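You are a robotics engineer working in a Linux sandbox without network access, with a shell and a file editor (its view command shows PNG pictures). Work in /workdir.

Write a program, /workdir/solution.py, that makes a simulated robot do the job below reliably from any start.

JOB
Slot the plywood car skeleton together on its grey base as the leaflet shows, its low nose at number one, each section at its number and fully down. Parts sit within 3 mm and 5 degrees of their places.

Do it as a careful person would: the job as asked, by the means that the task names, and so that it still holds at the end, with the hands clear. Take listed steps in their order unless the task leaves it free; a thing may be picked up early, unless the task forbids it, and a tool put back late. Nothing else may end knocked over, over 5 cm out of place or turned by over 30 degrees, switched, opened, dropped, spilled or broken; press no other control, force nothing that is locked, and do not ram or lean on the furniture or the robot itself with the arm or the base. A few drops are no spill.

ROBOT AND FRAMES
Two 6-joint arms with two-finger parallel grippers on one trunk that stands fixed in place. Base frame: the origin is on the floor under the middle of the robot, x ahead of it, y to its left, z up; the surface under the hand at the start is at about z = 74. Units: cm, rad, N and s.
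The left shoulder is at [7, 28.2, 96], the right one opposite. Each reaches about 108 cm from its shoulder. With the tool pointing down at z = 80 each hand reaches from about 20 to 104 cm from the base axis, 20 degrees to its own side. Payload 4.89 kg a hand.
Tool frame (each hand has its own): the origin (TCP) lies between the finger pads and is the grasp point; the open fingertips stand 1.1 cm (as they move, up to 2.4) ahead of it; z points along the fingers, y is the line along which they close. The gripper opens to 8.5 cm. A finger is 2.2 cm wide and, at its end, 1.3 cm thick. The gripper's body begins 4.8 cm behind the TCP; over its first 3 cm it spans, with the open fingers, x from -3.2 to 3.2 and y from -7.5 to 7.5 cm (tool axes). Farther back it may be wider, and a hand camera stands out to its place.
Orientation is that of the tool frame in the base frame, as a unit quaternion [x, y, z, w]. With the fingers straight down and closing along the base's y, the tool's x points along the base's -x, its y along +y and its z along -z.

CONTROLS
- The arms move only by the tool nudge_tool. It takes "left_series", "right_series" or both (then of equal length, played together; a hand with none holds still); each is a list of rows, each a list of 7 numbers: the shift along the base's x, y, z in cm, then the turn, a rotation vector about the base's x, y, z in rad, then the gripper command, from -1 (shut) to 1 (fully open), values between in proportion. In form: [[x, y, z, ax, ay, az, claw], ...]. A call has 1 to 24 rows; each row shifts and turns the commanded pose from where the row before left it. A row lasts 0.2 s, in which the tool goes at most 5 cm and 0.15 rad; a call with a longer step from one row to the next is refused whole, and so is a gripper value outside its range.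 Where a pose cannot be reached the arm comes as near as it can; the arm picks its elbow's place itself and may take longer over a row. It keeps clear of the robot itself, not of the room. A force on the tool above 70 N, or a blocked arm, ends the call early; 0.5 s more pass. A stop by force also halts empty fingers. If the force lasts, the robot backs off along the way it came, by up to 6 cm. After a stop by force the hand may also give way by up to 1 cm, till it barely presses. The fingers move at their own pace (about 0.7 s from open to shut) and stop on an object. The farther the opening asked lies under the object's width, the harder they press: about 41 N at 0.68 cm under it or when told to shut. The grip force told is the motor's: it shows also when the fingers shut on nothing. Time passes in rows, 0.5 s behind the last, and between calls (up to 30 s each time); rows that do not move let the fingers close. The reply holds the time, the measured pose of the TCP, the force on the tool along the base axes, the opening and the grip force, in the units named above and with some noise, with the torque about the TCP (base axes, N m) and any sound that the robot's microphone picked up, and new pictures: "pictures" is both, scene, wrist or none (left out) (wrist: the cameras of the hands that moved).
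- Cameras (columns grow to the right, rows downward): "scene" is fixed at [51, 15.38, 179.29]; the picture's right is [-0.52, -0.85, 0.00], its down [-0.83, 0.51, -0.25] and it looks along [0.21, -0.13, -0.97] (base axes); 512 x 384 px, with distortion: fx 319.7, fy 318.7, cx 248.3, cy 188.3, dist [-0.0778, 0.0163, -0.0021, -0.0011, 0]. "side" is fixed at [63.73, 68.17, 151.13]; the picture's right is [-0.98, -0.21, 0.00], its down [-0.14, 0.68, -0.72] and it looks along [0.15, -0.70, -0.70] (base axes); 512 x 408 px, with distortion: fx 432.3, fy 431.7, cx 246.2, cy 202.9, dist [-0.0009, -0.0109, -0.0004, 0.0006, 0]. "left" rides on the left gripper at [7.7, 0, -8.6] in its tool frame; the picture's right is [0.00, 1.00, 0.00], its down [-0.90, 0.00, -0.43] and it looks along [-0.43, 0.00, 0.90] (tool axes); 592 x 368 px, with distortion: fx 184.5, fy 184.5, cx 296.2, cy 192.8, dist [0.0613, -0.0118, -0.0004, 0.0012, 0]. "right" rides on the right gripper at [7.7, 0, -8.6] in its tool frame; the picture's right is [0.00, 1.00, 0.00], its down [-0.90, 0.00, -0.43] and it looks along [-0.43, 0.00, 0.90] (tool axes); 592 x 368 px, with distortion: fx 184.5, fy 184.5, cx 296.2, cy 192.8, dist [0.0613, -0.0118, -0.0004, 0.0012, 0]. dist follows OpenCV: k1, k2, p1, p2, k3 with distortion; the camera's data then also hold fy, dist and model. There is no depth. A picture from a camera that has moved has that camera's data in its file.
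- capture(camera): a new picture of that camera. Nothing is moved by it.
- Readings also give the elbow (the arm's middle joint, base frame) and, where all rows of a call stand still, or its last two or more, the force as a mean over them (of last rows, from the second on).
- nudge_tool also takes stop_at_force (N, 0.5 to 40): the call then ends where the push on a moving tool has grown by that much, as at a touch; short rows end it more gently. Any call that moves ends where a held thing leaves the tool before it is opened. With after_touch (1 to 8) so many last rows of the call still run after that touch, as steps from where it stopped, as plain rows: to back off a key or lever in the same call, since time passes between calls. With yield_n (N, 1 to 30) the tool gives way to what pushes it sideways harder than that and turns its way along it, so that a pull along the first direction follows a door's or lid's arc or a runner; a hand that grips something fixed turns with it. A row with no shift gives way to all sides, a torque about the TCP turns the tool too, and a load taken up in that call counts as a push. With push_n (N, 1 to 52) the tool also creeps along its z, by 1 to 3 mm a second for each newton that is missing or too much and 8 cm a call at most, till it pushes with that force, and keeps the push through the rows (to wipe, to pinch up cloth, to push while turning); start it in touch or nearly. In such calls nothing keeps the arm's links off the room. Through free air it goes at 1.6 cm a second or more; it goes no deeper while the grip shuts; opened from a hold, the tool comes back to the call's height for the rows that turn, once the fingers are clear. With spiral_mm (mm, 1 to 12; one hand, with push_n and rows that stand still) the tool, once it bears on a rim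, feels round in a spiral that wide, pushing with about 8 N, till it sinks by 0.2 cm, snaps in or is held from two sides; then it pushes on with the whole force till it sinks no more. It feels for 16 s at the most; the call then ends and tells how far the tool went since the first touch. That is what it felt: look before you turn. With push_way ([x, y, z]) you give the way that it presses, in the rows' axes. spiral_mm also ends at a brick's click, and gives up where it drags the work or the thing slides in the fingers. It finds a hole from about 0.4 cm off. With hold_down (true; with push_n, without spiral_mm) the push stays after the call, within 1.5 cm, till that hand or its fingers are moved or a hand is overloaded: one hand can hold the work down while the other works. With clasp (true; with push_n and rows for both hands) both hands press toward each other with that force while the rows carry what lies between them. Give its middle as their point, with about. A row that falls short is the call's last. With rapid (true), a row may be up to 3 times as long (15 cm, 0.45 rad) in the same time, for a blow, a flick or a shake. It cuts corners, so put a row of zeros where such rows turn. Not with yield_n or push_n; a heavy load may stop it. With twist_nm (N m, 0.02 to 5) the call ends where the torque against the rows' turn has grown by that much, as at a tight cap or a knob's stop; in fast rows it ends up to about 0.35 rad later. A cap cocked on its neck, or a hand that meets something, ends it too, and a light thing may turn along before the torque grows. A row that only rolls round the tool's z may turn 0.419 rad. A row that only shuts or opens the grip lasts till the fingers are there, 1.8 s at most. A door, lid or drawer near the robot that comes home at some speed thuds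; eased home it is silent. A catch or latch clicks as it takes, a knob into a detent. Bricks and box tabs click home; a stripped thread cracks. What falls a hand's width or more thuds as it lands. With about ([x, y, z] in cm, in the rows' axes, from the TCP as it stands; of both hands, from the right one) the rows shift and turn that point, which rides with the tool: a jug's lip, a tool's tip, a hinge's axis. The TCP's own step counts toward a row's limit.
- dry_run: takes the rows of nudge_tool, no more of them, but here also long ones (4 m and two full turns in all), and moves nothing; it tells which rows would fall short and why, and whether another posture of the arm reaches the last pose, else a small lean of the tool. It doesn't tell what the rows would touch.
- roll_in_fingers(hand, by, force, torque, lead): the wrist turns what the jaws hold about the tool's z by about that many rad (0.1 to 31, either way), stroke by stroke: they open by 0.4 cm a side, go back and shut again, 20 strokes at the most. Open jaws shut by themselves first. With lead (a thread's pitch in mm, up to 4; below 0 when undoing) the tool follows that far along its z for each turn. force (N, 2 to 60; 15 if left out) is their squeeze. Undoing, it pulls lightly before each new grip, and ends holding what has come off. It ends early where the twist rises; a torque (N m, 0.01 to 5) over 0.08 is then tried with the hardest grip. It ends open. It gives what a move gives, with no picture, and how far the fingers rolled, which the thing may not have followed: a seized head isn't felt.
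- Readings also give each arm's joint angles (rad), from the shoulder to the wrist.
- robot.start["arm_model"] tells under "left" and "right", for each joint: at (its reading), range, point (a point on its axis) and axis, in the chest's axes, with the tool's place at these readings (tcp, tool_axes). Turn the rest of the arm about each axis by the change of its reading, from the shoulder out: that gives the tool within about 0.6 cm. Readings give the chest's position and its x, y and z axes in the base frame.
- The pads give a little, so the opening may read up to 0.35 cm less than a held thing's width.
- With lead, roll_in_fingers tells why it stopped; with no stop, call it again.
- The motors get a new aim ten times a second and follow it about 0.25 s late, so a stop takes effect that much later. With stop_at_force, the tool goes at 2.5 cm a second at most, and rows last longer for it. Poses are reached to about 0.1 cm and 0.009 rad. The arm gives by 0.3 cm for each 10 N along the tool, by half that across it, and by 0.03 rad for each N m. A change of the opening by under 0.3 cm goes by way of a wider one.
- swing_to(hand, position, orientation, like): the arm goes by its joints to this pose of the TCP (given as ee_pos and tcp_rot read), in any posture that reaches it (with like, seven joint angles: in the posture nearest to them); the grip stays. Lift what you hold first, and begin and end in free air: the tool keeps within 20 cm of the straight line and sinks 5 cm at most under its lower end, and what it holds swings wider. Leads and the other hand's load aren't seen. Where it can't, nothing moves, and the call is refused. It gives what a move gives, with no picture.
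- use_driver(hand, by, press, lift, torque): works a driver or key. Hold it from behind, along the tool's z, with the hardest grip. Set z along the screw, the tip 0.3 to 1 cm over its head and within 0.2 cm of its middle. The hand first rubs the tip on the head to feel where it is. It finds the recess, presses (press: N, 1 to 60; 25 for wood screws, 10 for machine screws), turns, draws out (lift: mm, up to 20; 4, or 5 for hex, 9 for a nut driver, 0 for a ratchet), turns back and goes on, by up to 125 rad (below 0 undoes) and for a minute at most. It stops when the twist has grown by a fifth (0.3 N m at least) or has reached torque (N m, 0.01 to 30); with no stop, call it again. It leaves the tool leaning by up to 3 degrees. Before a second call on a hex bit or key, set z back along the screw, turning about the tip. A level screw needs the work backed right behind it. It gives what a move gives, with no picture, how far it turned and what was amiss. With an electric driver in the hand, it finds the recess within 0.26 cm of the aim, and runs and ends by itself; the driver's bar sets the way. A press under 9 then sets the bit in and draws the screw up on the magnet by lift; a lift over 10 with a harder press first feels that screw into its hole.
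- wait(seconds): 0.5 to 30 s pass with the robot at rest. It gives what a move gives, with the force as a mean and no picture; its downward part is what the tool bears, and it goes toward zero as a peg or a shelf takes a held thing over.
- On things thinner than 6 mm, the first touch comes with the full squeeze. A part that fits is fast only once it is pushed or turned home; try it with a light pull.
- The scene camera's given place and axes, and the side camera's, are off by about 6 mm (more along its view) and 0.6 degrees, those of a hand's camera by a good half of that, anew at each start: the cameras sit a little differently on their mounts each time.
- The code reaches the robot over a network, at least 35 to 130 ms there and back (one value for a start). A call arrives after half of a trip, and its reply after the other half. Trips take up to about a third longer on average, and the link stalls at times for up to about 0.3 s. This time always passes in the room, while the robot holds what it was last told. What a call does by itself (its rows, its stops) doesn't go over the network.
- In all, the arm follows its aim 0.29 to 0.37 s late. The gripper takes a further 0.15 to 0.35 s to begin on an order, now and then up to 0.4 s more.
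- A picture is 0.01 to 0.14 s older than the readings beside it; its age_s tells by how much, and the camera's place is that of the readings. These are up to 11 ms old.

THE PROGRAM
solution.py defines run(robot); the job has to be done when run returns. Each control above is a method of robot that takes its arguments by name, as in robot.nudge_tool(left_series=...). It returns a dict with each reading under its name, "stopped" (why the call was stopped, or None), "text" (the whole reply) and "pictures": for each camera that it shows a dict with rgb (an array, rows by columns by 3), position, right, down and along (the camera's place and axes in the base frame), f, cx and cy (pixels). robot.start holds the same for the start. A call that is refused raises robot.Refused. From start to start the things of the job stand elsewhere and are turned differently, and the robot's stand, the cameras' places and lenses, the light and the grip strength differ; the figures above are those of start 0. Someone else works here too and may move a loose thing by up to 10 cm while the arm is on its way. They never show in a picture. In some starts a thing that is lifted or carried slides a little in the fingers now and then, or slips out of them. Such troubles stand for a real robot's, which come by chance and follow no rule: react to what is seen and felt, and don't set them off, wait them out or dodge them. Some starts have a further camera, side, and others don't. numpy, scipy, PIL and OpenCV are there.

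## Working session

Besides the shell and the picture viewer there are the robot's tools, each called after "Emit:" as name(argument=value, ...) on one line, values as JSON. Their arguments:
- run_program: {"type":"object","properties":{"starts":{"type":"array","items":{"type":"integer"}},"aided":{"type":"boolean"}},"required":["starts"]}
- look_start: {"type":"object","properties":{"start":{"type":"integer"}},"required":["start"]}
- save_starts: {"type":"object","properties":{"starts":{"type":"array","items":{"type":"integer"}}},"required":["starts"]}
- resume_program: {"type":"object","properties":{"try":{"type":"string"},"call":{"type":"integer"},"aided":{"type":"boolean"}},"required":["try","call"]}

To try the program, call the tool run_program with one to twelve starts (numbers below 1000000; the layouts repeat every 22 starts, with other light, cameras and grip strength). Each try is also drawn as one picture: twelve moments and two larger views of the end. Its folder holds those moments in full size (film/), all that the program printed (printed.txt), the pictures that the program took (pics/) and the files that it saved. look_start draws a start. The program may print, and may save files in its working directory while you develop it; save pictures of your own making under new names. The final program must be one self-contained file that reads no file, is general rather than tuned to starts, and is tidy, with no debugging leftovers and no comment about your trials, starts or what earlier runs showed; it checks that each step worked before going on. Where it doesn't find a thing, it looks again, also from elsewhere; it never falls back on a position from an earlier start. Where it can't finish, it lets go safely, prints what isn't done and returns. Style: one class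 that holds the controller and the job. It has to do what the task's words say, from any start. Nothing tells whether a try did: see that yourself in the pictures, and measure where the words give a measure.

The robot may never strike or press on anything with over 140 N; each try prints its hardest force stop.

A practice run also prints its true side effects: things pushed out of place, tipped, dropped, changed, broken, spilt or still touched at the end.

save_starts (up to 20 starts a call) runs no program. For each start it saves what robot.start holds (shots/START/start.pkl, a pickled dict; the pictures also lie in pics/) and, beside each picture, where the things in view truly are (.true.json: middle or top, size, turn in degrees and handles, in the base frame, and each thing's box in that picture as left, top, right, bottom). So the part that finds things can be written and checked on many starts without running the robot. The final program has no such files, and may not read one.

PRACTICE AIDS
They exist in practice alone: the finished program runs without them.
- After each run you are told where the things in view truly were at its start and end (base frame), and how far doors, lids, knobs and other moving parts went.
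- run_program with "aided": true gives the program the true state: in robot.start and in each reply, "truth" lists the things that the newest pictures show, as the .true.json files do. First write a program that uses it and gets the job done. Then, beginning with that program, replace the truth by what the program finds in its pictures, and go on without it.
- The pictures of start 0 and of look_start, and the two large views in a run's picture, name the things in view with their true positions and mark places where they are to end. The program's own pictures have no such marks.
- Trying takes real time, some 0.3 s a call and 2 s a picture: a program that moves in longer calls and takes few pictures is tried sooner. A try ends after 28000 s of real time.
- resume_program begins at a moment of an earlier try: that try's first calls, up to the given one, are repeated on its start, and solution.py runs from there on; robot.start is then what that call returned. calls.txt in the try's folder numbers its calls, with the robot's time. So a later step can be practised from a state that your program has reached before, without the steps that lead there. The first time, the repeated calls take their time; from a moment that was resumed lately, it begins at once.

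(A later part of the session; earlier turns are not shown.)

```bash
cd /workdir; cat src/a_geo.py src/b_see.py src/c_kit.py
```

```text
"""Slots the plywood car skeleton together on its grey base.

Poses are 4 x 4 matrices, lengths are in cm. The kit frame has its origin in the
middle of the grey plate's top, x away from the numbers, y toward number one.
A plate's frame is at the middle of its foot, x along it, y through it, z up.
A wheel's frame is at its centre, y along its axle.
"""
from functools import lru_cache
from itertools import product
from operator import itemgetter
from types import SimpleNamespace

import cv2
import numpy as np
from scipy.ndimage import gaussian_filter
from scipy.spatial.distance import cdist
from scipy.spatial.transform import Rotation

inv = np.linalg.inv
norm = np.linalg.norm
first = itemgetter(0)


# ------------------------------------------------------------------ geometry

def shift(x=0.0, y=0.0, z=0.0):
    pose = np.eye(4)
    pose[:3, 3] = x, y, z
    return pose


def twist(rotvec):
    pose = np.eye(4)
    pose[:3, :3] = cv2.Rodrigues(np.asarray(rotvec, float))[0]
    return pose


def turn(axis, degrees):
    return twist(np.radians(degrees) * np.eye(3)["xyz".index(axis)])


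def rotvec(pose):
    return Rotation.from_matrix(pose[:3, :3]).as_rotvec()


def carry(pose, points):
    """The points of a frame, in the frame that the pose is given in."""
    return np.asarray(points, float) @ pose[:3, :3].T + pose[:3, 3]


def unit(vectors):
    return vectors / np.maximum(norm(vectors, axis=-1, keepdims=True), 1e-9)


def spun(pose, vector):
    """The pose turned about its own origin by a rotation vector in base axes."""
    result = twist(vector) @ pose
    result[:3, 3] = pose[:3, 3]
    return result


def altered(record, **changes):
    return SimpleNamespace(**{**vars(record), **changes})


DOWN = turn("y", 180)
UP = np.array([0.0, 0.0, 1.0])
HANDS = ("left", "right")
OTHER = {"left": "right", "right": "left"}
SIDE = {"left": 1, "right": -1}


# ---------------------------------------------------------------- the robot

FULL_OPENING = 8.5
CAMERA_PLACE = np.array([7.7, 0.0, -8.6])
CAMERA_SLANT = 25.5
ARM_RADIUS = 6.0


def arm_geometry(model, chest):
    """The few lengths that decide what an arm reaches."""
    points, axes = np.array(model["point"]), np.array(model["axis"])
    across = axes[1]
    forward = (points[6] - points[5]) @ axes[5]
    wrist = points[5] + forward * axes[5]
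    links = [points[3] - points[1], points[4] - points[3]]
    tool = np.array(model["tcp"]) - wrist
    return SimpleNamespace(
        shoulder=points[0] + chest, offset=(wrist - points[0]) @ across,
        length=sum(norm(link - (link @ across) * across) for link in links),
        wrist=abs(forward), tool=norm(tool), roll=model["range"][6][1],
        branch=np.sign(forward * np.cross(across, tool) @ axes[5]))


def posture(arm, pose):
    """How much reach is to spare at a pose (below 0: none), the last joint's turn, and the wrist's three joints."""
    ahead = pose[:3, 2]
    wrist = pose[:3, 3] - arm.tool * ahead - arm.shoulder
    radius = max(np.hypot(wrist[0], wrist[1]), 30.0)
    heading = np.arctan2(wrist[1], wrist[0]) - np.arcsin(arm.offset / radius)
    nx, ny = -np.sin(heading), np.cos(heading)
    link = arm.branch * np.array([ny * ahead[2], -nx * ahead[2], nx * ahead[1] - ny * ahead[0]])
    bend = norm(link)
    link /= max(bend, 1e-9)
    roll = np.arctan2(link @ pose[:3, 1], -link @ pose[:3, 0])
    joints = wrist, wrist - arm.wrist * link, wrist - arm.wrist * link - arm.offset * np.array([nx, ny, 0.0])
    span = norm(joints[2])
    spare = min(arm.length - span, span - 25.0, 40 * (bend - 0.3), 40 * (arm.roll - 0.12 - abs(roll)))
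    return spare, roll, joints


def split_turn(pose):
    """A tool pose as a lean (rotation vector) after a turn about the vertical."""
    axis = np.cross(-UP, pose[:3, 2])
    lean = unit(axis) * np.arctan2(norm(axis), -pose[2, 2])
    upright = twist(-lean) @ pose
    return lean, np.arctan2(-upright[1, 0], -upright[0, 0])


def between(arm, start, end, step=3.0, angle=0.1):
    """Poses along a straight line, turning the way round that the last joint allows."""
    (lean0, yaw0), (lean1, yaw1) = split_turn(start), split_turn(end)
    roll = posture(arm, start)[1] - posture(arm, end)[1]
    yaw = roll + (yaw1 - yaw0 - roll + np.pi) % (2 * np.pi) - np.pi
    way = end[:3, 3] - start[:3, 3]
    count = int(max(norm(way) / step, (abs(yaw) + norm(lean1 - lean0)) / angle)) + 1
    return [shift(*(start[:3, 3] + t * way)) @ twist(lean0 + t * (lean1 - lean0))
            @ twist((yaw0 + t * yaw) * UP) @ DOWN for t in np.arange(1, count + 1) / count]


def fingertips(opening):
    """How far the fingertips stand ahead of the TCP."""
    return np.sqrt(5.72 ** 2 - (opening / 2 - 0.55) ** 2) - 3.3


def tool_pose(camera, yaw, pitch):
    """The tool pose that puts the hand's camera at a place, the fingers raised by pitch."""
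    return shift(*camera) @ turn("z", yaw) @ turn("y", -pitch) @ DOWN @ shift(*-CAMERA_PLACE)


def gripper_boxes(opening):
    """The hand as boxes in the tool frame, each as two opposite corners; the first ten are the fingers."""
    tip, pad = fingertips(opening), opening / 2
    knuckle = np.interp(opening, (2.0, 5.0), (-0.3, -2.2))
    finger = [((-1.1, pad, tip - 3.8), (1.1, pad + 0.7, tip)),
              ((-1.1, pad + 0.7, tip - 3.8), (1.1, pad + 1.3, tip - 0.6)),
              ((-1.5, pad + 0.7, -4.8), (1.5, pad + 3.65, knuckle)),
              ((-2.0, pad + 0.7, -4.8), (2.0, pad + 3.65, knuckle - 1.5)),
              ((-2.0, 5.7, -7.7), (2.0, 7.5, -3.6))]
    body = [((-2.0, -5.7, -7.7), (2.0, 5.7, -4.8)), ((-5.0, -1.5, -13.0), (-2.7, 1.5, -7.2)),
            ((-4.2, -4.5, -17.0), (4.2, 4.5, -7.7)), ((5.4, -2.6, -12.0), (10.2, 2.6, -7.0)),
            ((-5.5, -5.5, -29.0), (5.5, 5.5, -17.0))]
    return np.concatenate([finger, np.multiply(finger, (1, -1, 1)), body])


@lru_cache
def gripper_points(opening):
    """Points that outline the hand, and the extra room that each should have."""
    points, room = [], []
    for index, box in enumerate(gripper_boxes(opening)):
        spacing, sides, extra = (0.45, 2, 0.0) if index < 10 else (1.6, 1, 0.5)
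        grid = np.array(list(product(*(np.linspace(a, b, int(abs(b - a) / spacing) + 2) for a, b in box.T))))
        points.append(grid[np.isclose(grid[:, None], box).any(1).sum(1) >= sides])
        room += [extra] * len(points[-1])
    return np.concatenate(points), np.array(room)


def hand_cloud(pose, opening):
    """The hand at a pose as rows of a point and the room that it needs."""
    points, room = gripper_points(round(opening, 1))
    return np.c_[carry(pose, points), room]


def arm_cloud(arm, pose, opening):
    """The hand with its wrist and half of its forearm, as rows of a point and the room that it needs."""
    outer, middle, inner = posture(arm, pose)[2]
    bulge = np.sqrt(max(arm.length ** 2 - inner @ inner, 0.0)) * unit(np.cross(np.cross(inner, UP), inner))
    links = np.linspace([outer, middle, inner], [middle, inner, (3 * inner + bulge) / 4], 5).reshape(-1, 3)
    return np.r_[hand_cloud(pose, opening), np.c_[arm.shoulder + links, np.full(len(links), ARM_RADIUS)]]


def within_reach(arm, pose):
    """The pose, drawn toward the shoulder as far as the arm's reach demands."""
    inward = unit((arm.shoulder - pose[:3, 3]) * (1, 1, 0))
    drawn = (shift(*way * inward) @ pose for way in np.arange(0, 15, 0.1))
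    return next((near for near in drawn if posture(arm, near)[0] >= 0.1), pose)


# ------------------------------------------------------------------ pictures

FAR = 1000.0


def make_view(camera, picture, opening=None):
    """A picture with its camera; for a hand's camera the fingers are masked out."""
    pose = shift(*picture["position"])
    axes = np.transpose([picture["right"], picture["down"], picture["along"]])
    pose[:3, :3] = Rotation.from_matrix(axes).as_matrix()
    view = SimpleNamespace(
        camera=camera, pose=pose, image=picture["rgb"].astype(np.float32),
        focal=np.array([picture["f"], picture.get("fy", picture["f"])]),
        centre=np.array([picture["cx"], picture["cy"]]), dist=picture.get("dist", np.zeros(5)))
    free = np.zeros(view.image.shape[:2], np.uint8)
    free[2:-2, 2:-2] = 1
    if opening is not None:
        lens = shift(*CAMERA_PLACE) @ turn("y", -CAMERA_SLANT) @ turn("z", 90)
        for box in gripper_boxes(opening)[:11]:
            corners = carry(inv(lens), list(product(*box.T)))
            cv2.fillConvexPoly(free, cv2.convexHull(pixels(view, corners).astype(np.int32)), 0)
        free = cv2.erode(free, np.ones((9, 9), np.uint8))
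    view.free, view.depth = free.astype(np.float32), np.full(free.shape, FAR, np.float32)
    return view


def pixels(view, points):
    """Where points given in the camera's frame show in its picture."""
    flat = points[..., :2] / np.maximum(points[..., 2:], 0.45 * norm(points[..., :2], axis=-1, keepdims=True) + 1e-6)
    x, y = flat[..., 0], flat[..., 1]
    k1, k2, p1, p2, k3 = view.dist
    r2 = x * x + y * y
    gain = 1 + r2 * (k1 + r2 * (k2 + r2 * k3))
    bent = np.stack([x * gain + 2 * p1 * x * y + p2 * (r2 + 2 * x * x),
                     y * gain + 2 * p2 * x * y + p1 * (r2 + 2 * y * y)], -1)
    return bent * view.focal + view.centre


def sample(image, places, border=cv2.BORDER_CONSTANT):
    """The image's values at pixel places, which may come in any shape."""
    flat = places.reshape(-1, 2).astype(np.float32)
    table = np.resize(flat, (len(flat) // 1024 + 1, 1024, 2))
    values = cv2.remap(image, table, None, cv2.INTER_LINEAR, borderMode=border)
    return values.reshape((-1,) + image.shape[2:])[:len(flat)].reshape(places.shape[:-1] + image.shape[2:])


def in_sight(view, places, ranges):
    """Whether nothing known covers what lies at these pixel places and ranges."""
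    return (sample(view.free, places) > 0.9) & (sample(view.depth, places) > ranges - 0.6)


def look_up(view, points):
    """The colours that a view shows at places in the base frame, and whether it shows them."""
    local = carry(inv(view.pose), points)
    places = pixels(view, local)
    return sample(view.image, places), in_sight(view, places, norm(local, axis=-1))


def depth_map(view, points, spread):
    """For each pixel, the range of the nearest of the points that show within a square around it."""
    local = carry(inv(view.pose), np.reshape(points, (-1, 3)))
    columns, rows = np.round(pixels(view, local)).astype(int).T + 1
    depth = np.full(np.add(view.free.shape, 2), FAR, np.float32)
    np.minimum.at(depth, (rows.clip(0, depth.shape[0] - 1), columns.clip(0, depth.shape[1] - 1)), norm(local, axis=1))
    return cv2.erode(depth[1:-1, 1:-1], np.ones((spread, spread)))


def veiled(view, plates):
    """The view with the plates standing in the way of what lies behind them."""
    faces = [carry(plate.pose, plate.face) for plate in plates] + [np.zeros((0, 3))]
    return altered(view, depth=depth_map(view, np.concatenate(faces), 5))


def lattice(xs, ys, z=0.0):
    return np.stack(np.meshgrid(xs, ys, [z], indexing="ij"), -1)[:, :, 0].astype(float)


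def circle(count):
    angles = np.arange(count) * 2 * np.pi / count
    return np.stack([np.cos(angles), np.sin(angles), 0 * angles], -1)


def chroma(colours):
    return colours - np.mean(colours, axis=-1, keepdims=True)


def edge_points(points, along, outward, step=(0, 0, 0)):
    """Points of an outline with its direction, its outside and the colour step met going out.

    A step of zero stands for any change of colour.
    """
    return np.stack(np.broadcast_arrays(points, along, outward, unit(np.asarray(step, float))), 1)


def find_edges(view, seen_as, edges, reach):
    """Looks across each point of an outline for the edge; seen_as is its frame in the camera's."""
    points, along, outward, step = edges.transpose(1, 0, 2)
    local = carry(seen_as, points)
    places = pixels(view, local)
    normals = unit(pixels(view, carry(seen_as, points + 0.01 * along)) - places)[:, ::-1] * (1, -1)
    outside = pixels(view, carry(seen_as, points + 0.01 * outward)) - places
    normals *= np.sign(np.sum(normals * outside, 1, keepdims=True))
    span = np.maximum(reach * view.focal[0] / np.maximum(local[:, 2:], 1.0), 1.5)
    offsets = np.arange(-np.ceil(span.max()) - 1, np.ceil(span.max()) + 1.1, 0.5)
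    line = places[:, None] + normals[:, None] * offsets[:, None]
    rise = sample(view.image, line + normals[:, None]) - sample(view.image, line - normals[:, None])
    strength = np.where(step.any(1)[:, None], np.einsum("nsc,nc->ns", rise, step), norm(rise, axis=2))
    peak = (strength >= np.roll(strength, 1, 1)) & (strength >= np.roll(strength, -1, 1))
    rank = peak * strength * (np.abs(offsets) <= span) * (1 - 0.4 * (offsets / span) ** 2)
    best, rows = np.clip(rank.argmax(1), 2, len(offsets) - 3), np.arange(len(points))
    before, top, after = (strength[rows, best + k] for k in (-2, 0, 2))
    offset = offsets[best] + np.clip(0.5 * (after - before) / np.maximum(2 * top - before - after, 1e-3), -0.5, 0.5)
    shown = (in_sight(view, line, norm(local, axis=1, keepdims=True)) | (np.abs(offsets) > span + 1)).all(1)
    light = np.clip(sample(view.image, places).mean(1) / 100, 0.4, 1.0)
    weight = shown * np.clip((rank[rows, best] / light - 4) / 16, 0, 1)
    return SimpleNamespace(points=points, places=places + normals * offset[:, None], normals=normals,
                           weight=weight, shown=shown, span=span[:, 0])


def fit_edges(views, outline, placing, spread, reaches):
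    """Fits parameters so that an outline lies on the edges in the views.

    placing(params, view) is the outline's frame in that camera's, outline(eye) gives the
    edges seen from a place in that frame, spread is how far each parameter may be off.
    Returns the parameters and, for each view, the share of the shown outline that fits.
    """
    params, spread = np.zeros(len(spread)), np.asarray(spread, float)
    for reach in reaches:
        frames = [placing(params, view) for view in views]
        found = [find_edges(view, frame, outline(inv(frame)[:3, 3]), reach) for view, frame in zip(views, frames)]

        def misses(values):
            return [np.sum((pixels(view, carry(placing(values, view), edge.points)) - edge.places) * edge.normals, 1)
                    for view, edge in zip(views, found)]

        weight = np.concatenate([edge.weight for edge in found])
        scale = np.concatenate([0.25 * edge.span for edge in found])
        miss = np.concatenate(misses(params))
        slopes = np.transpose([np.concatenate(misses(params + change)) - miss
                               for change in 0.01 * np.diag(spread)]) / 0.01
        change = np.zeros(len(spread))
        for loose in (4, 2, 1.5, 1, 1, 1):
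            trust = weight / (1 + ((miss + slopes @ change) / (loose * scale)) ** 2) ** 2
            change = -np.linalg.solve((slopes.T * trust) @ slopes + np.eye(len(spread)),
                                      (slopes.T * trust) @ miss + params / spread)
        params = params + change * spread
    shares = [np.sum((edge.weight > 0.3) & (np.abs(miss) < 0.7)) / max(edge.shown.sum(), 0.3 * len(miss), 1)
              for edge, miss in zip(found, misses(params))]
    return params, np.array(shares)


def mean_of_best(shares, count):
    return np.sort(shares)[-count:].mean()


def nudged(values):
    """The pose made of three shifts and a rotation vector."""
    return shift(*values[:3]) @ twist(values[3:6])


def fit_pose(views, outline, guess, spread, reaches, height=0.0):
    """The pose near a guess that fits an outline to the views, and the share of it that fits in each.

    spread is how far the guess may be off along and about its own axes, taken at a height over its origin.
    """
    free = np.eye(6)[np.flatnonzero(spread)]

    def pose(params):
        return guess @ shift(z=height) @ nudged(params @ free) @ shift(z=-height)

    params, shares = fit_edges(views, outline, lambda params, view: inv(view.pose) @ pose(params), free @ spread, reaches)
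    return pose(params), shares


# ------------------------------------------------------------------- the kit

TOLERANCE = 0.28
BASE_TOP = 76.0
TABLE, BOARD = -2.0, -1.2
BASE_HALF = (9.08, 18.18)
BOARD_CORNERS = np.array([(-10.15, -31.0), (24.35, 38.0)])
STATIONS = 12.6 - 4.2 * np.arange(7)
NUMBER_X, NUMBER_RADIUS = -7.89, 0.96
NUMBER_COLOURS = np.array([(235, 80, 75), (245, 160, 95), (245, 235, 100), (105, 190, 100),
                           (80, 120, 215), (160, 90, 180), (70, 70, 70)], float)
CAR_X, FORK_HEIGHT = 1.0, 2.6
POCKETS = [(CAR_X + x, y) for x in (6.4, -6.4) for y in (10.5, -10.5)]
WHEEL_HOLDERS = [(x, -26.0) for x in (-5.0, 3.0, 11.0, 19.0)]
PROFILE_HOLDERS = (15.1, 20.6)
SECTION_HOLDERS = [(-7.0 + 4.7 * k, 29.0) for k in range(7)]
LENGTHWISE = turn("z", 90)
GREY, WOOD = np.array([128.0, 128.0, 130.0]), np.array([215.0, 182.0, 135.0])


def base_outline(eye):
    """The rims of the coloured numbers, and the sides of the plate that stand out against the board."""
    rim = circle(16)
    edges = [edge_points((NUMBER_X, y, 0.03) + NUMBER_RADIUS * rim, np.cross(UP, rim), rim, chroma(GREY - colour))
             for y, colour in zip(STATIONS, NUMBER_COLOURS[:6])]
    for axis, sign in product((0, 1), (1, -1)):
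        if sign * eye[axis] < BASE_HALF[axis]:
            out, along = sign * np.eye(3)[axis], np.eye(3)[1 - axis]
            steps = np.arange(-15.0, 15.1) if axis == 0 else np.r_[-6:-3.4:0.5, 0:2.1:0.5, 5.5:6.6:0.5]
            points = BASE_HALF[axis] * out + steps[:, None] * along - 0.06 * UP
            edges.append(edge_points(points, along, out, chroma(WOOD - GREY)))
    return np.concatenate(edges)


def match_base(view, around, radius, yaws, grain):
    """The best match of the plate's drawing in a view seen from above: its score and frame."""
    def tints(colours):
        logs = np.log(colours + 20)
        return (chroma(logs) + 0.08 * logs).astype(np.float32)

    xs, ys = np.arange(-10, 11.5, grain), np.arange(-20.5, 20.6, grain)
    x, y, _ = lattice(xs, ys).transpose(2, 0, 1)
    drawing = np.where(((np.abs(x) < BASE_HALF[0]) & (np.abs(y) < BASE_HALF[1]))[..., None], GREY, WOOD)
    for station, colour in zip(STATIONS, NUMBER_COLOURS):
        drawing[np.hypot(x - NUMBER_X, y - station) < NUMBER_RADIUS] = colour
    area = lattice(np.arange(xs[0] - radius, xs[-1] + radius, grain), np.arange(ys[0] - radius, ys[-1] + radius, grain))
    matches = []
    for yaw in yaws:
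        frame = around @ turn("z", yaw)
        colours, shown = look_up(view, carry(frame, area))
        picture = tints(np.where(shown[..., None], colours, (WOOD + GREY) / 2))
        scores = cv2.matchTemplate(picture, tints(drawing), cv2.TM_CCOEFF_NORMED)
        i, j = np.unravel_index(scores.argmax(), scores.shape)
        matches.append((scores[i, j], frame @ shift(i * grain - radius, j * grain - radius)))
    return max(matches, key=first)


def calibrate(views, kit):
    """The base's frame and each camera's true seat on its mount, from views of the base."""
    cameras = sorted({view.camera for view in views})

    def frame(params):
        return kit @ shift(*params[:3]) @ twist(params[3] * UP)

    def mount(params, camera):
        return nudged(params[4 + 6 * cameras.index(camera):])

    spread = [2.0, 2.0, 1.0, 0.1]
    for camera in cameras:
        spread += [0.4, 0.4, 0.7] + [0.007] * 3 if camera in HANDS else [0.8, 0.8, 1.5] + [0.015] * 3
    params, shares = fit_edges(
        views, base_outline, lambda params, view: inv(view.pose @ mount(params, view.camera)) @ frame(params),
        spread, (2.5, 1.8, 1.2, 0.8, 0.5, 0.3, 0.2, 0.2))
    return frame(params), {camera: mount(params, camera) for camera in cameras}, shares


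def fit_base(views, guess):
    """The base's frame after it has slid a little, and whether the views bear that out."""
    kit, shares = fit_pose(views, base_outline, guess, (1.0, 1.0, 0, 0, 0, 0.03), (1.2, 0.8, 0.5, 0.3, 0.2, 0.2))
    return kit, mean_of_best(shares, 2) > 0.62
```

```bash
cd /workdir; cat src/d_wheel.py src/e_plate.py
```

```text
# -------------------------------------------------------------------- wheels

RADIUS, HALF_TREAD, FILLET, HUB, HUB_FACE = 2.7, 0.7, 0.25, 1.81, 0.7
AXLE = np.array([0.0, 1.0, 0.0])


def support(place):
    """The height of what lies under places of the kit frame."""
    flat = np.asarray(place)[..., :2]
    on_board = ((flat > BOARD_CORNERS[0]) & (flat < BOARD_CORNERS[1])).all(-1)
    return np.where((np.abs(flat) < BASE_HALF).all(-1), 0.0, np.where(on_board, BOARD, TABLE))


def wheel_rims(eye, count):
    """Spokes' directions, and for each eye the face (1 or -1) whose rim is the outline there."""
    spokes = circle(count)[:, [0, 2, 1]]
    near = np.where(eye[..., 1:2] > 0, 1.0, -1.0)
    return spokes, near, np.where(eye @ spokes.T > RADIUS, -near, near)


def wheel_outline(eye):
    """The dark tyre with its rounded rims against the surroundings, and the light hub inside it."""
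    spokes, near, face = wheel_rims(eye, 48)
    hub = edge_points(HUB * spokes + HUB_FACE * near * AXLE, np.cross(spokes, AXLE), spokes, -WOOD)
    if abs(eye[1]) < HALF_TREAD:
        facing = spokes @ eye > RADIUS
        spokes, face = np.concatenate([spokes, spokes[facing]]), np.concatenate([face, -face[facing]])
    along, sides = np.cross(spokes, AXLE), face[:, None] * AXLE
    core = (RADIUS - FILLET) * spokes + (HALF_TREAD - FILLET) * sides
    outward = unit(np.cross(along, core - eye))
    outward *= np.sign(np.sum(outward * (spokes + sides), 1, keepdims=True))
    tyre = edge_points(core + FILLET * outward, along, outward, (1, 1, 1))
    return np.concatenate([tyre, hub]) if abs(eye[1]) - HALF_TREAD > 0.12 * norm(eye) else tyre


def wheel_scores(views, poses):
    """How much the views show a wheel at each pose, from about -1 to 1."""
    axes, centres = poses[:, :3, :3], poses[:, :3, 3]
    total, weights = np.zeros(len(poses)), np.full(len(poses), 0.3)
    for view in views:
        eye = view.pose[:3, 3]
        used = look_up(view, centres)[1]
        if not used.any():
            continue
        local = np.einsum("nji,nj->ni", axes[used], eye - centres[used])
        spokes, near, face = wheel_rims(local, 10)
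        sides = face[..., None] * AXLE
        rings = np.array([(RADIUS - 0.45) * spokes + 0.3 * sides, (RADIUS + 0.5) * spokes + 1.2 * sides,
                          1.0 * spokes + HALF_TREAD * near[..., None] * AXLE])
        (tyre, around, hub), shown = look_up(view, rings @ axes[used].transpose(0, 2, 1) + centres[used, None])
        dark = np.log(tyre[..., 0] + 10)
        outline = np.clip((np.log(around[..., 0] + 10) - dark) / 0.5, -1, 1).mean(1)
        middle = np.clip((hub[..., 0] - hub[..., 2] - tyre[..., 0] + tyre[..., 2]) / 30, -1, 1).mean(1)
        facing = np.clip(2 * np.abs(unit(local)[:, 1]) - 0.4, 0, 1)
        brown = np.clip((tyre[..., 0] - tyre[..., 2]) / (tyre[..., 0] + 10) / 0.4, 0, 1).mean(1)
        weight = shown.all((0, 2)) * np.clip(view.focal[0] / norm(local, axis=1) / 4, 0, 1.5)
        total[used] += weight * ((outline + facing * middle) / (1 + facing) - 0.5 * brown)
        weights[used] += weight
    return total / weights


def spot_wheels(views, kit):
    """Poses of what may be standing or lying wheels on the table."""
    grid = lattice(np.arange(-12.5, 40.5, 0.5), np.arange(-39.0, 53.0, 0.5))
    grid[..., 2] = support(grid)
    standing = [shift(z=RADIUS) @ turn("z", yaw) for yaw in range(0, 180, 15)]
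    wheels = []
    for stances, tyre in ((standing, [(0, 0, 2 * RADIUS - 0.5)]),
                          ([shift(z=HALF_TREAD) @ turn("x", 90)], 2.25 * circle(6) + 1.2 * UP)):
        points, total, weights = carry(kit, grid[:, :, None] + tyre), 0.0, 0.3
        for view in views:
            colours, shown = look_up(view, points)
            darkness = np.clip(np.log(np.percentile(view.image[::4, ::4, 0], 80) / (colours[..., 0] + 1)), 0, 1.5)
            total, weights = total + np.sum(darkness * shown, -1), weights + shown.sum(-1)
        darkness = total / weights
        dark = (darkness > 0.4) & (darkness > cv2.dilate(darkness, np.ones((7, 7))) - 0.15)
        places = grid[dark][np.argsort(-darkness[dark])[:2500]]
        poses = (kit @ np.reshape([shift(*place) for place in places], (-1, 1, 4, 4)) @ stances).reshape(-1, 4, 4)
        scores = wheel_scores(views, poses)
        for _ in range(8):
            if scores.max(initial=0) > 0.25:
                wheels.append(poses[scores.argmax()])
                scores[norm(poses[:, :2, 3] - wheels[-1][:2, 3], axis=1) < 2.6] = 0
    return wheels


def fit_wheel(views, guess, slack, rise, tilt):
    """A wheel's pose fitted to the views, and the share of its outline that fits in the best of them.

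    slack, rise and tilt are how far the guess may be off on the level, in height and in slope.
    """
    def pose(params):
        return shift(*params[:3]) @ spun(guess, params[3:] - (params[3:] @ guess[:3, 1]) * guess[:3, 1])

    params, shares = fit_edges(views, wheel_outline, lambda params, view: inv(view.pose) @ pose(params),
                               (slack, slack, rise, tilt, tilt, 0.3), (slack, 0.6, 0.4, 0.3, 0.2))
    return pose(params), mean_of_best(shares, 2)


def is_lying(wheel):
    return abs(wheel[2, 1]) > 0.7


def is_seated(wheel, seat):
    return norm((wheel - seat)[:3, 3]) < TOLERANCE and norm(np.cross(wheel[:3, 1], seat[:3, 1])) < np.radians(5)


# -------------------------------------------------------------------- plates

HALF_PLY, HALF_BAND = 0.2, 2.2
CUT_EDGE, FACE = np.array([245.0, 215.0, 150.0]), np.array([170.0, 135.0, 85.0])
ROOF = np.array([(17, 4.6), (15.9, 5.8), (13.15, 6.75), (12.05, 7.0), (8.95, 7.75), (7.85, 8.2), (4.75, 10.2),
                 (3.65, 10.65), (0.55, 11.6), (-0.55, 11.75), (-3.65, 11.55), (-4.75, 11.4), (-7.85, 10.8),
                 (-8.95, 10.45), (-12.05, 9.2), (-13.15, 8.8), (-16.1, 7.6), (-16.99, 5.0)])
SLOT_FLOOR, SLOT_DEPTH, GAUGE = 4.0, 2.8, 3.0
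# For each section: half its width, its height, its belt line, half its roof, and whether it has wheel arches.
SECTIONS = [(6.7, 5.6, 4.0, 5.4, True), (7.1, 6.6, 5.0, 5.7, True), (7.2, 9.3, 5.4, 4.8, False),
            (7.3, 10.6, 5.4, 4.8, False), (7.2, 10.3, 5.4, 4.8, False), (7.1, 9.5, 5.4, 4.8, True),
            (6.8, 7.8, 5.4, 4.8, True)]


def make_plate(name, corners, top, seats, colour=None):
    """A plate from its corners (counter-clockwise), its top line (by falling x) and its poses in the car.

    pose is where it was last known to be, resting whether it is taken to be there now,
    home is where it was first found, and held is its pose in the tool frame of a hand.
    """
    points, along = [], []
    for start, end in zip(np.array(corners), np.roll(corners, -1, 0)):
        count = int(norm(end - start) / 0.4)
        points += [start + (end - start) * (k + 1) / (count + 1) for k in range(count)]
        along += [unit(end - start)] * count
    points, along = (np.insert(values, 1, 0.0, axis=1) for values in (points, along))
    outward = np.cross(along, -AXLE)
    xs, tops = np.array(top)[::-1].T
    crest = (outward[:, 2] > 0.6) & (points[:, 2] > np.interp(points[:, 0], xs, tops) - 0.1)
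    face = lattice(np.arange(xs[0], xs[-1], 0.15), np.arange(0, tops.max(), 0.15))[..., [0, 2, 1]]
    return SimpleNamespace(name=name, colour=colour, seats=seats, xs=xs, tops=tops, feet=0 * xs, half=HALF_PLY,
                           points=points, along=along, outward=outward, crest=crest,
                           face=face[face[..., 2] < np.interp(face[..., 0], xs, tops)],
                           pose=None, home=None, held=None, resting=False, placed=False)


def make_profile(name, side):
    corners = [(-17, 0), (17, 0)]
    for x, height in ROOF:
        slots = STATIONS[np.abs(STATIONS - x) < 0.6]
        cut = [(s + 0.23 * np.sign(x - s), z) for s in slots for z in (height - 0.8, SLOT_FLOOR)]
        corners += [(x, height)] + cut if np.all(x > slots) else cut[::-1] + [(x, height)]
    return make_plate(name, corners, ROOF, [shift(CAR_X + side * GAUGE) @ LENGTHWISE])


def make_section(number):
    width, height, belt, roof, arched = SECTIONS[number - 1]
    notch = [(GAUGE + side * half, z) for side in (-1, 1)
             for half, z in [(0.5, 0), (0.23, 0.7), (0.23, SLOT_DEPTH)][::-side]]
    sill = [(5.3, 0), (5.3, 3.8), (width, 3.8)] if arched else [(width - 0.5, 0), (width, 1.2)]
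    top = [(width, belt), (width - 0.3, belt + 0.6), (roof, height - 0.45), (0.7 * roof, height)]

    def mirrored(half):
        return half + [(-x, z) for x, z in half[::-1]]

    seats = [shift(CAR_X, STATIONS[number - 1], SLOT_FLOOR - SLOT_DEPTH) @ turn("z", yaw) for yaw in (0, 180)]
    return make_plate(f"section {number}", mirrored(notch + sill + top), mirrored(top), seats, NUMBER_COLOURS[number - 1])


def plate_outline(plate, eye):
    """The outline of a plate against whatever lies behind it."""
    facing = np.sum((eye - plate.points) * plate.outward, 1) > 0
    face = np.where(facing, -HALF_PLY, HALF_PLY) * np.sign(eye[1])
    return edge_points(plate.points + face[:, None] * AXLE, plate.along, plate.outward)


def crest_colours(plate):
    colours = np.tile(CUT_EDGE, (plate.crest.sum(), 1))
    if plate.colour is not None:
        colours[np.abs(plate.points[plate.crest, 0]) < HALF_BAND] = plate.colour
    return colours


def crest_outline(plate, eye):
    """The rims of a standing plate's light top edge, and the ends of its band or of its teeth."""
    points, along = plate.points[plate.crest], plate.along[plate.crest]
    seen = np.sum(unit(eye - points) * plate.outward[plate.crest], 1) > 0.3
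    edges = [edge_points(points + HALF_PLY * side, along, side, FACE - crest_colours(plate))[seen]
             for side in (AXLE, -AXLE)]
    for side in (1, -1):
        ends = np.full(3, side * HALF_BAND) if plate.colour is not None else STATIONS - side * 0.55
        step = CUT_EDGE - plate.colour if plate.colour is not None else FACE - CUT_EDGE
        across = np.c_[ends, np.linspace(-0.08, 0.08, len(ends)), np.interp(ends, plate.xs, plate.tops)]
        edges.append(edge_points(across, AXLE, (side, 0, 0), step))
    return np.concatenate(edges)


def crest_scores(views, plate, poses):
    """How much the views show the plate's top edge, and its colour, at each pose: about 0 to 1."""
    points, expected = plate.points[plate.crest], crest_colours(plate)
    band = (expected != CUT_EDGE).any(1)
    lines = np.array([points, points + 0.5 * AXLE, points - 0.5 * AXLE])
    total, weight = 0.0, 0.5
    for view in views:
        colours, shown = look_up(view, np.einsum("nij,lkj->lnki", poses[:, :3, :3], lines) + poses[:, None, :3, 3])
        ridge = np.clip(np.sum((colours[0] - colours[1:]) * unit(expected - FACE), -1) / 50, -1, 1).mean((0, 2))
        if band.any():
            change = colours[0][:, band].mean(1) - colours[0][:, ~band].mean(1)
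            ridge = 0.5 * ridge + 0.5 * np.clip(1 - norm(change - (plate.colour - CUT_EDGE), axis=1)
                                                / norm(plate.colour - CUT_EDGE), -0.5, 1)
        share = shown.all(0).mean(1) > 0.8
        total, weight = total + share * ridge, weight + share
    return total / weight


def match_crest(views, plate, holders):
    """How well the views show a plate's top edge in one of the holders at best, and its pose there."""
    poses = np.array([holder @ shift(along, across) for holder in holders
                      for along in np.arange(-4, 4.1, 0.5) for across in (-0.2, 0, 0.2)])
    scores = crest_scores(views, plate, poses)
    return scores.max(), fit_standing(views, plate, poses[scores.argmax()])[0]


def fit_standing(views, plate, guess):
    """A standing plate's pose fitted to its top edge, and the share of that which fits in each view."""
    return fit_pose(views, lambda eye: crest_outline(plate, eye), guess, (0.7, 0.3, 0, 0, 0, 0.03), (0.4, 0.3, 0.2, 0.15))


def fit_plate(views, plate, guess, slack=0.6, outlines=(plate_outline, crest_outline)):
    """A plate's pose fitted in all respects, and the share of its edges that fits in each view."""
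    return fit_pose(views, lambda eye: np.concatenate([outline(plate, eye) for outline in outlines]), guess,
                    slack * np.array([1, 1, 1, 0.15, 0.1, 0.1]), (slack, 0.6 * slack, 0.3, 0.2, 0.2), plate.tops.max() / 2)


def fit_facing(view, plate, guess, search):
    """A plate's pose within its own plane, searched for in a view of its face, and the share of its outline that fits."""
    grain, top = 0.15, shift(z=plate.tops.max())
    sheet = lattice(np.arange(-search - 18, search + 18, grain), np.arange(-search - 1, search + 13, grain))[..., [0, 2, 1]]
    cells = np.round((plate.points[:, ::2] + (18, 1)) / grain).astype(int)
    kernels = np.zeros((2, int(36 / grain), int(14 / grain)), np.float32)
    kernels[:, cells[:, 0], cells[:, 1]] = np.abs(plate.outward[:, ::2].T)
    matches = []
    for angle in np.linspace(-8, 8, 17 if search <= 2 else 33) * search:
        frame = guess @ top @ turn("y", angle) @ inv(top)
        colours, shown = look_up(view, carry(frame, sheet))
        colours, shown = cv2.GaussianBlur(colours, None, 1), cv2.erode(shown.astype(np.uint8), np.ones((7, 7)))
        rises = [np.minimum(norm(rise, axis=2), 12) * shown for rise in np.gradient(colours, axis=(0, 1))]
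        scores = sum(cv2.matchTemplate(rise.astype(np.float32), kernel, cv2.TM_CCORR) for rise, kernel in zip(rises, kernels))
        i, j = np.unravel_index(scores.argmax(), scores.shape)
        matches.append((scores[i, j], frame @ shift(i * grain - search, 0, j * grain - search)))
    return fit_pose([view], lambda eye: plate_outline(plate, eye), max(matches, key=first)[1],
                    (0.5, 0, 0.5, 0, 0.1, 0), (0.4, 0.3, 0.2, 0.2))


def misfit(plate, pose, other):
    """How far apart a plate's outlines are at two poses, on average; a section may face either way."""
    return min(norm(carry(pose, plate.points) - carry(other @ turn("z", flip), plate.points), axis=1).mean()
               for flip in ((0,) if plate.colour is None else (0, 180)))


def sits_at(views, plate, goal):
    """Whether the views show a plate at its goal, rather than somewhere above it."""
    fits = [fit_plate(views, plate, shift(z=rise) @ goal, 0.6 + rise / 3) for rise in (0.0, 0.9, 1.8)]
    share, pose = max([(mean_of_best(shares, 2), pose) for pose, shares in fits], key=first)
    return share > 0.55 and misfit(plate, pose, goal) < TOLERANCE


# -------------------------------------------------------------------- solids

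def block(pose, half_length, half, height):
    return SimpleNamespace(pose=pose, xs=np.array([-half_length, half_length]), tops=np.full(2, height),
                           feet=np.full(2, -FAR), half=half)


def fixtures(kit):
    """The leaflet, the table, the board and the base, with their forks, stops, pockets and holders."""
    leaflet = block(kit @ shift(51, 11, TABLE), 20, 27, (0.0, 40.0))
    (x, y), (width, length) = BOARD_CORNERS.mean(0), np.ptp(BOARD_CORNERS, axis=0) / 2
    places = [(0, 0, FAR, FAR, TABLE - 0.3), (x, y, length, width, BOARD - 0.3),
              (0, 0, BASE_HALF[1] + 0.7, BASE_HALF[0] + 0.7, -0.3)]
    places += [(CAR_X + side * GAUGE, y, length, 0.8, FORK_HEIGHT) for side in (1, -1)
               for y, length in ((16.0, 2.3), (-2.2, 1.0), (-16.0, 2.3))]
    places += [(x, y, 2.1, 1.15, 0.8) for x, y in POCKETS]
    places += [(x, y, 2.1, 1.15, BOARD + 0.8) for x, y in WHEEL_HOLDERS]
    places += [(x, y, 1.8, 0.8, BOARD + 2.6) for x in PROFILE_HOLDERS for y in (11, -11)]
    places += [(x, y, 2.3, 0.8, BOARD + 1.6) for x, y in SECTION_HOLDERS]
    return [leaflet] + [block(kit @ shift(x, y) @ LENGTHWISE, *size) for x, y, *size in places]


def wheel_solid(pose):
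    xs = RADIUS * np.sin(np.linspace(-np.pi / 2, np.pi / 2, 13))
    tops = np.sqrt(np.abs(RADIUS ** 2 - xs ** 2))
    return SimpleNamespace(pose=pose, xs=xs, tops=tops, feet=-tops, half=HALF_TREAD)


def gaps(solid, points):
    """About how far each point is from a solid: a slab with a top line and a foot line along its x."""
    x, y, z = carry(inv(solid.pose), points).T
    upright = np.maximum(z - np.interp(x, solid.xs, solid.tops), np.interp(x, solid.xs, solid.feet) - z)
    return np.maximum(np.maximum(np.abs(x) - solid.xs[-1], np.abs(y) - solid.half), 0.85 * upright)
```

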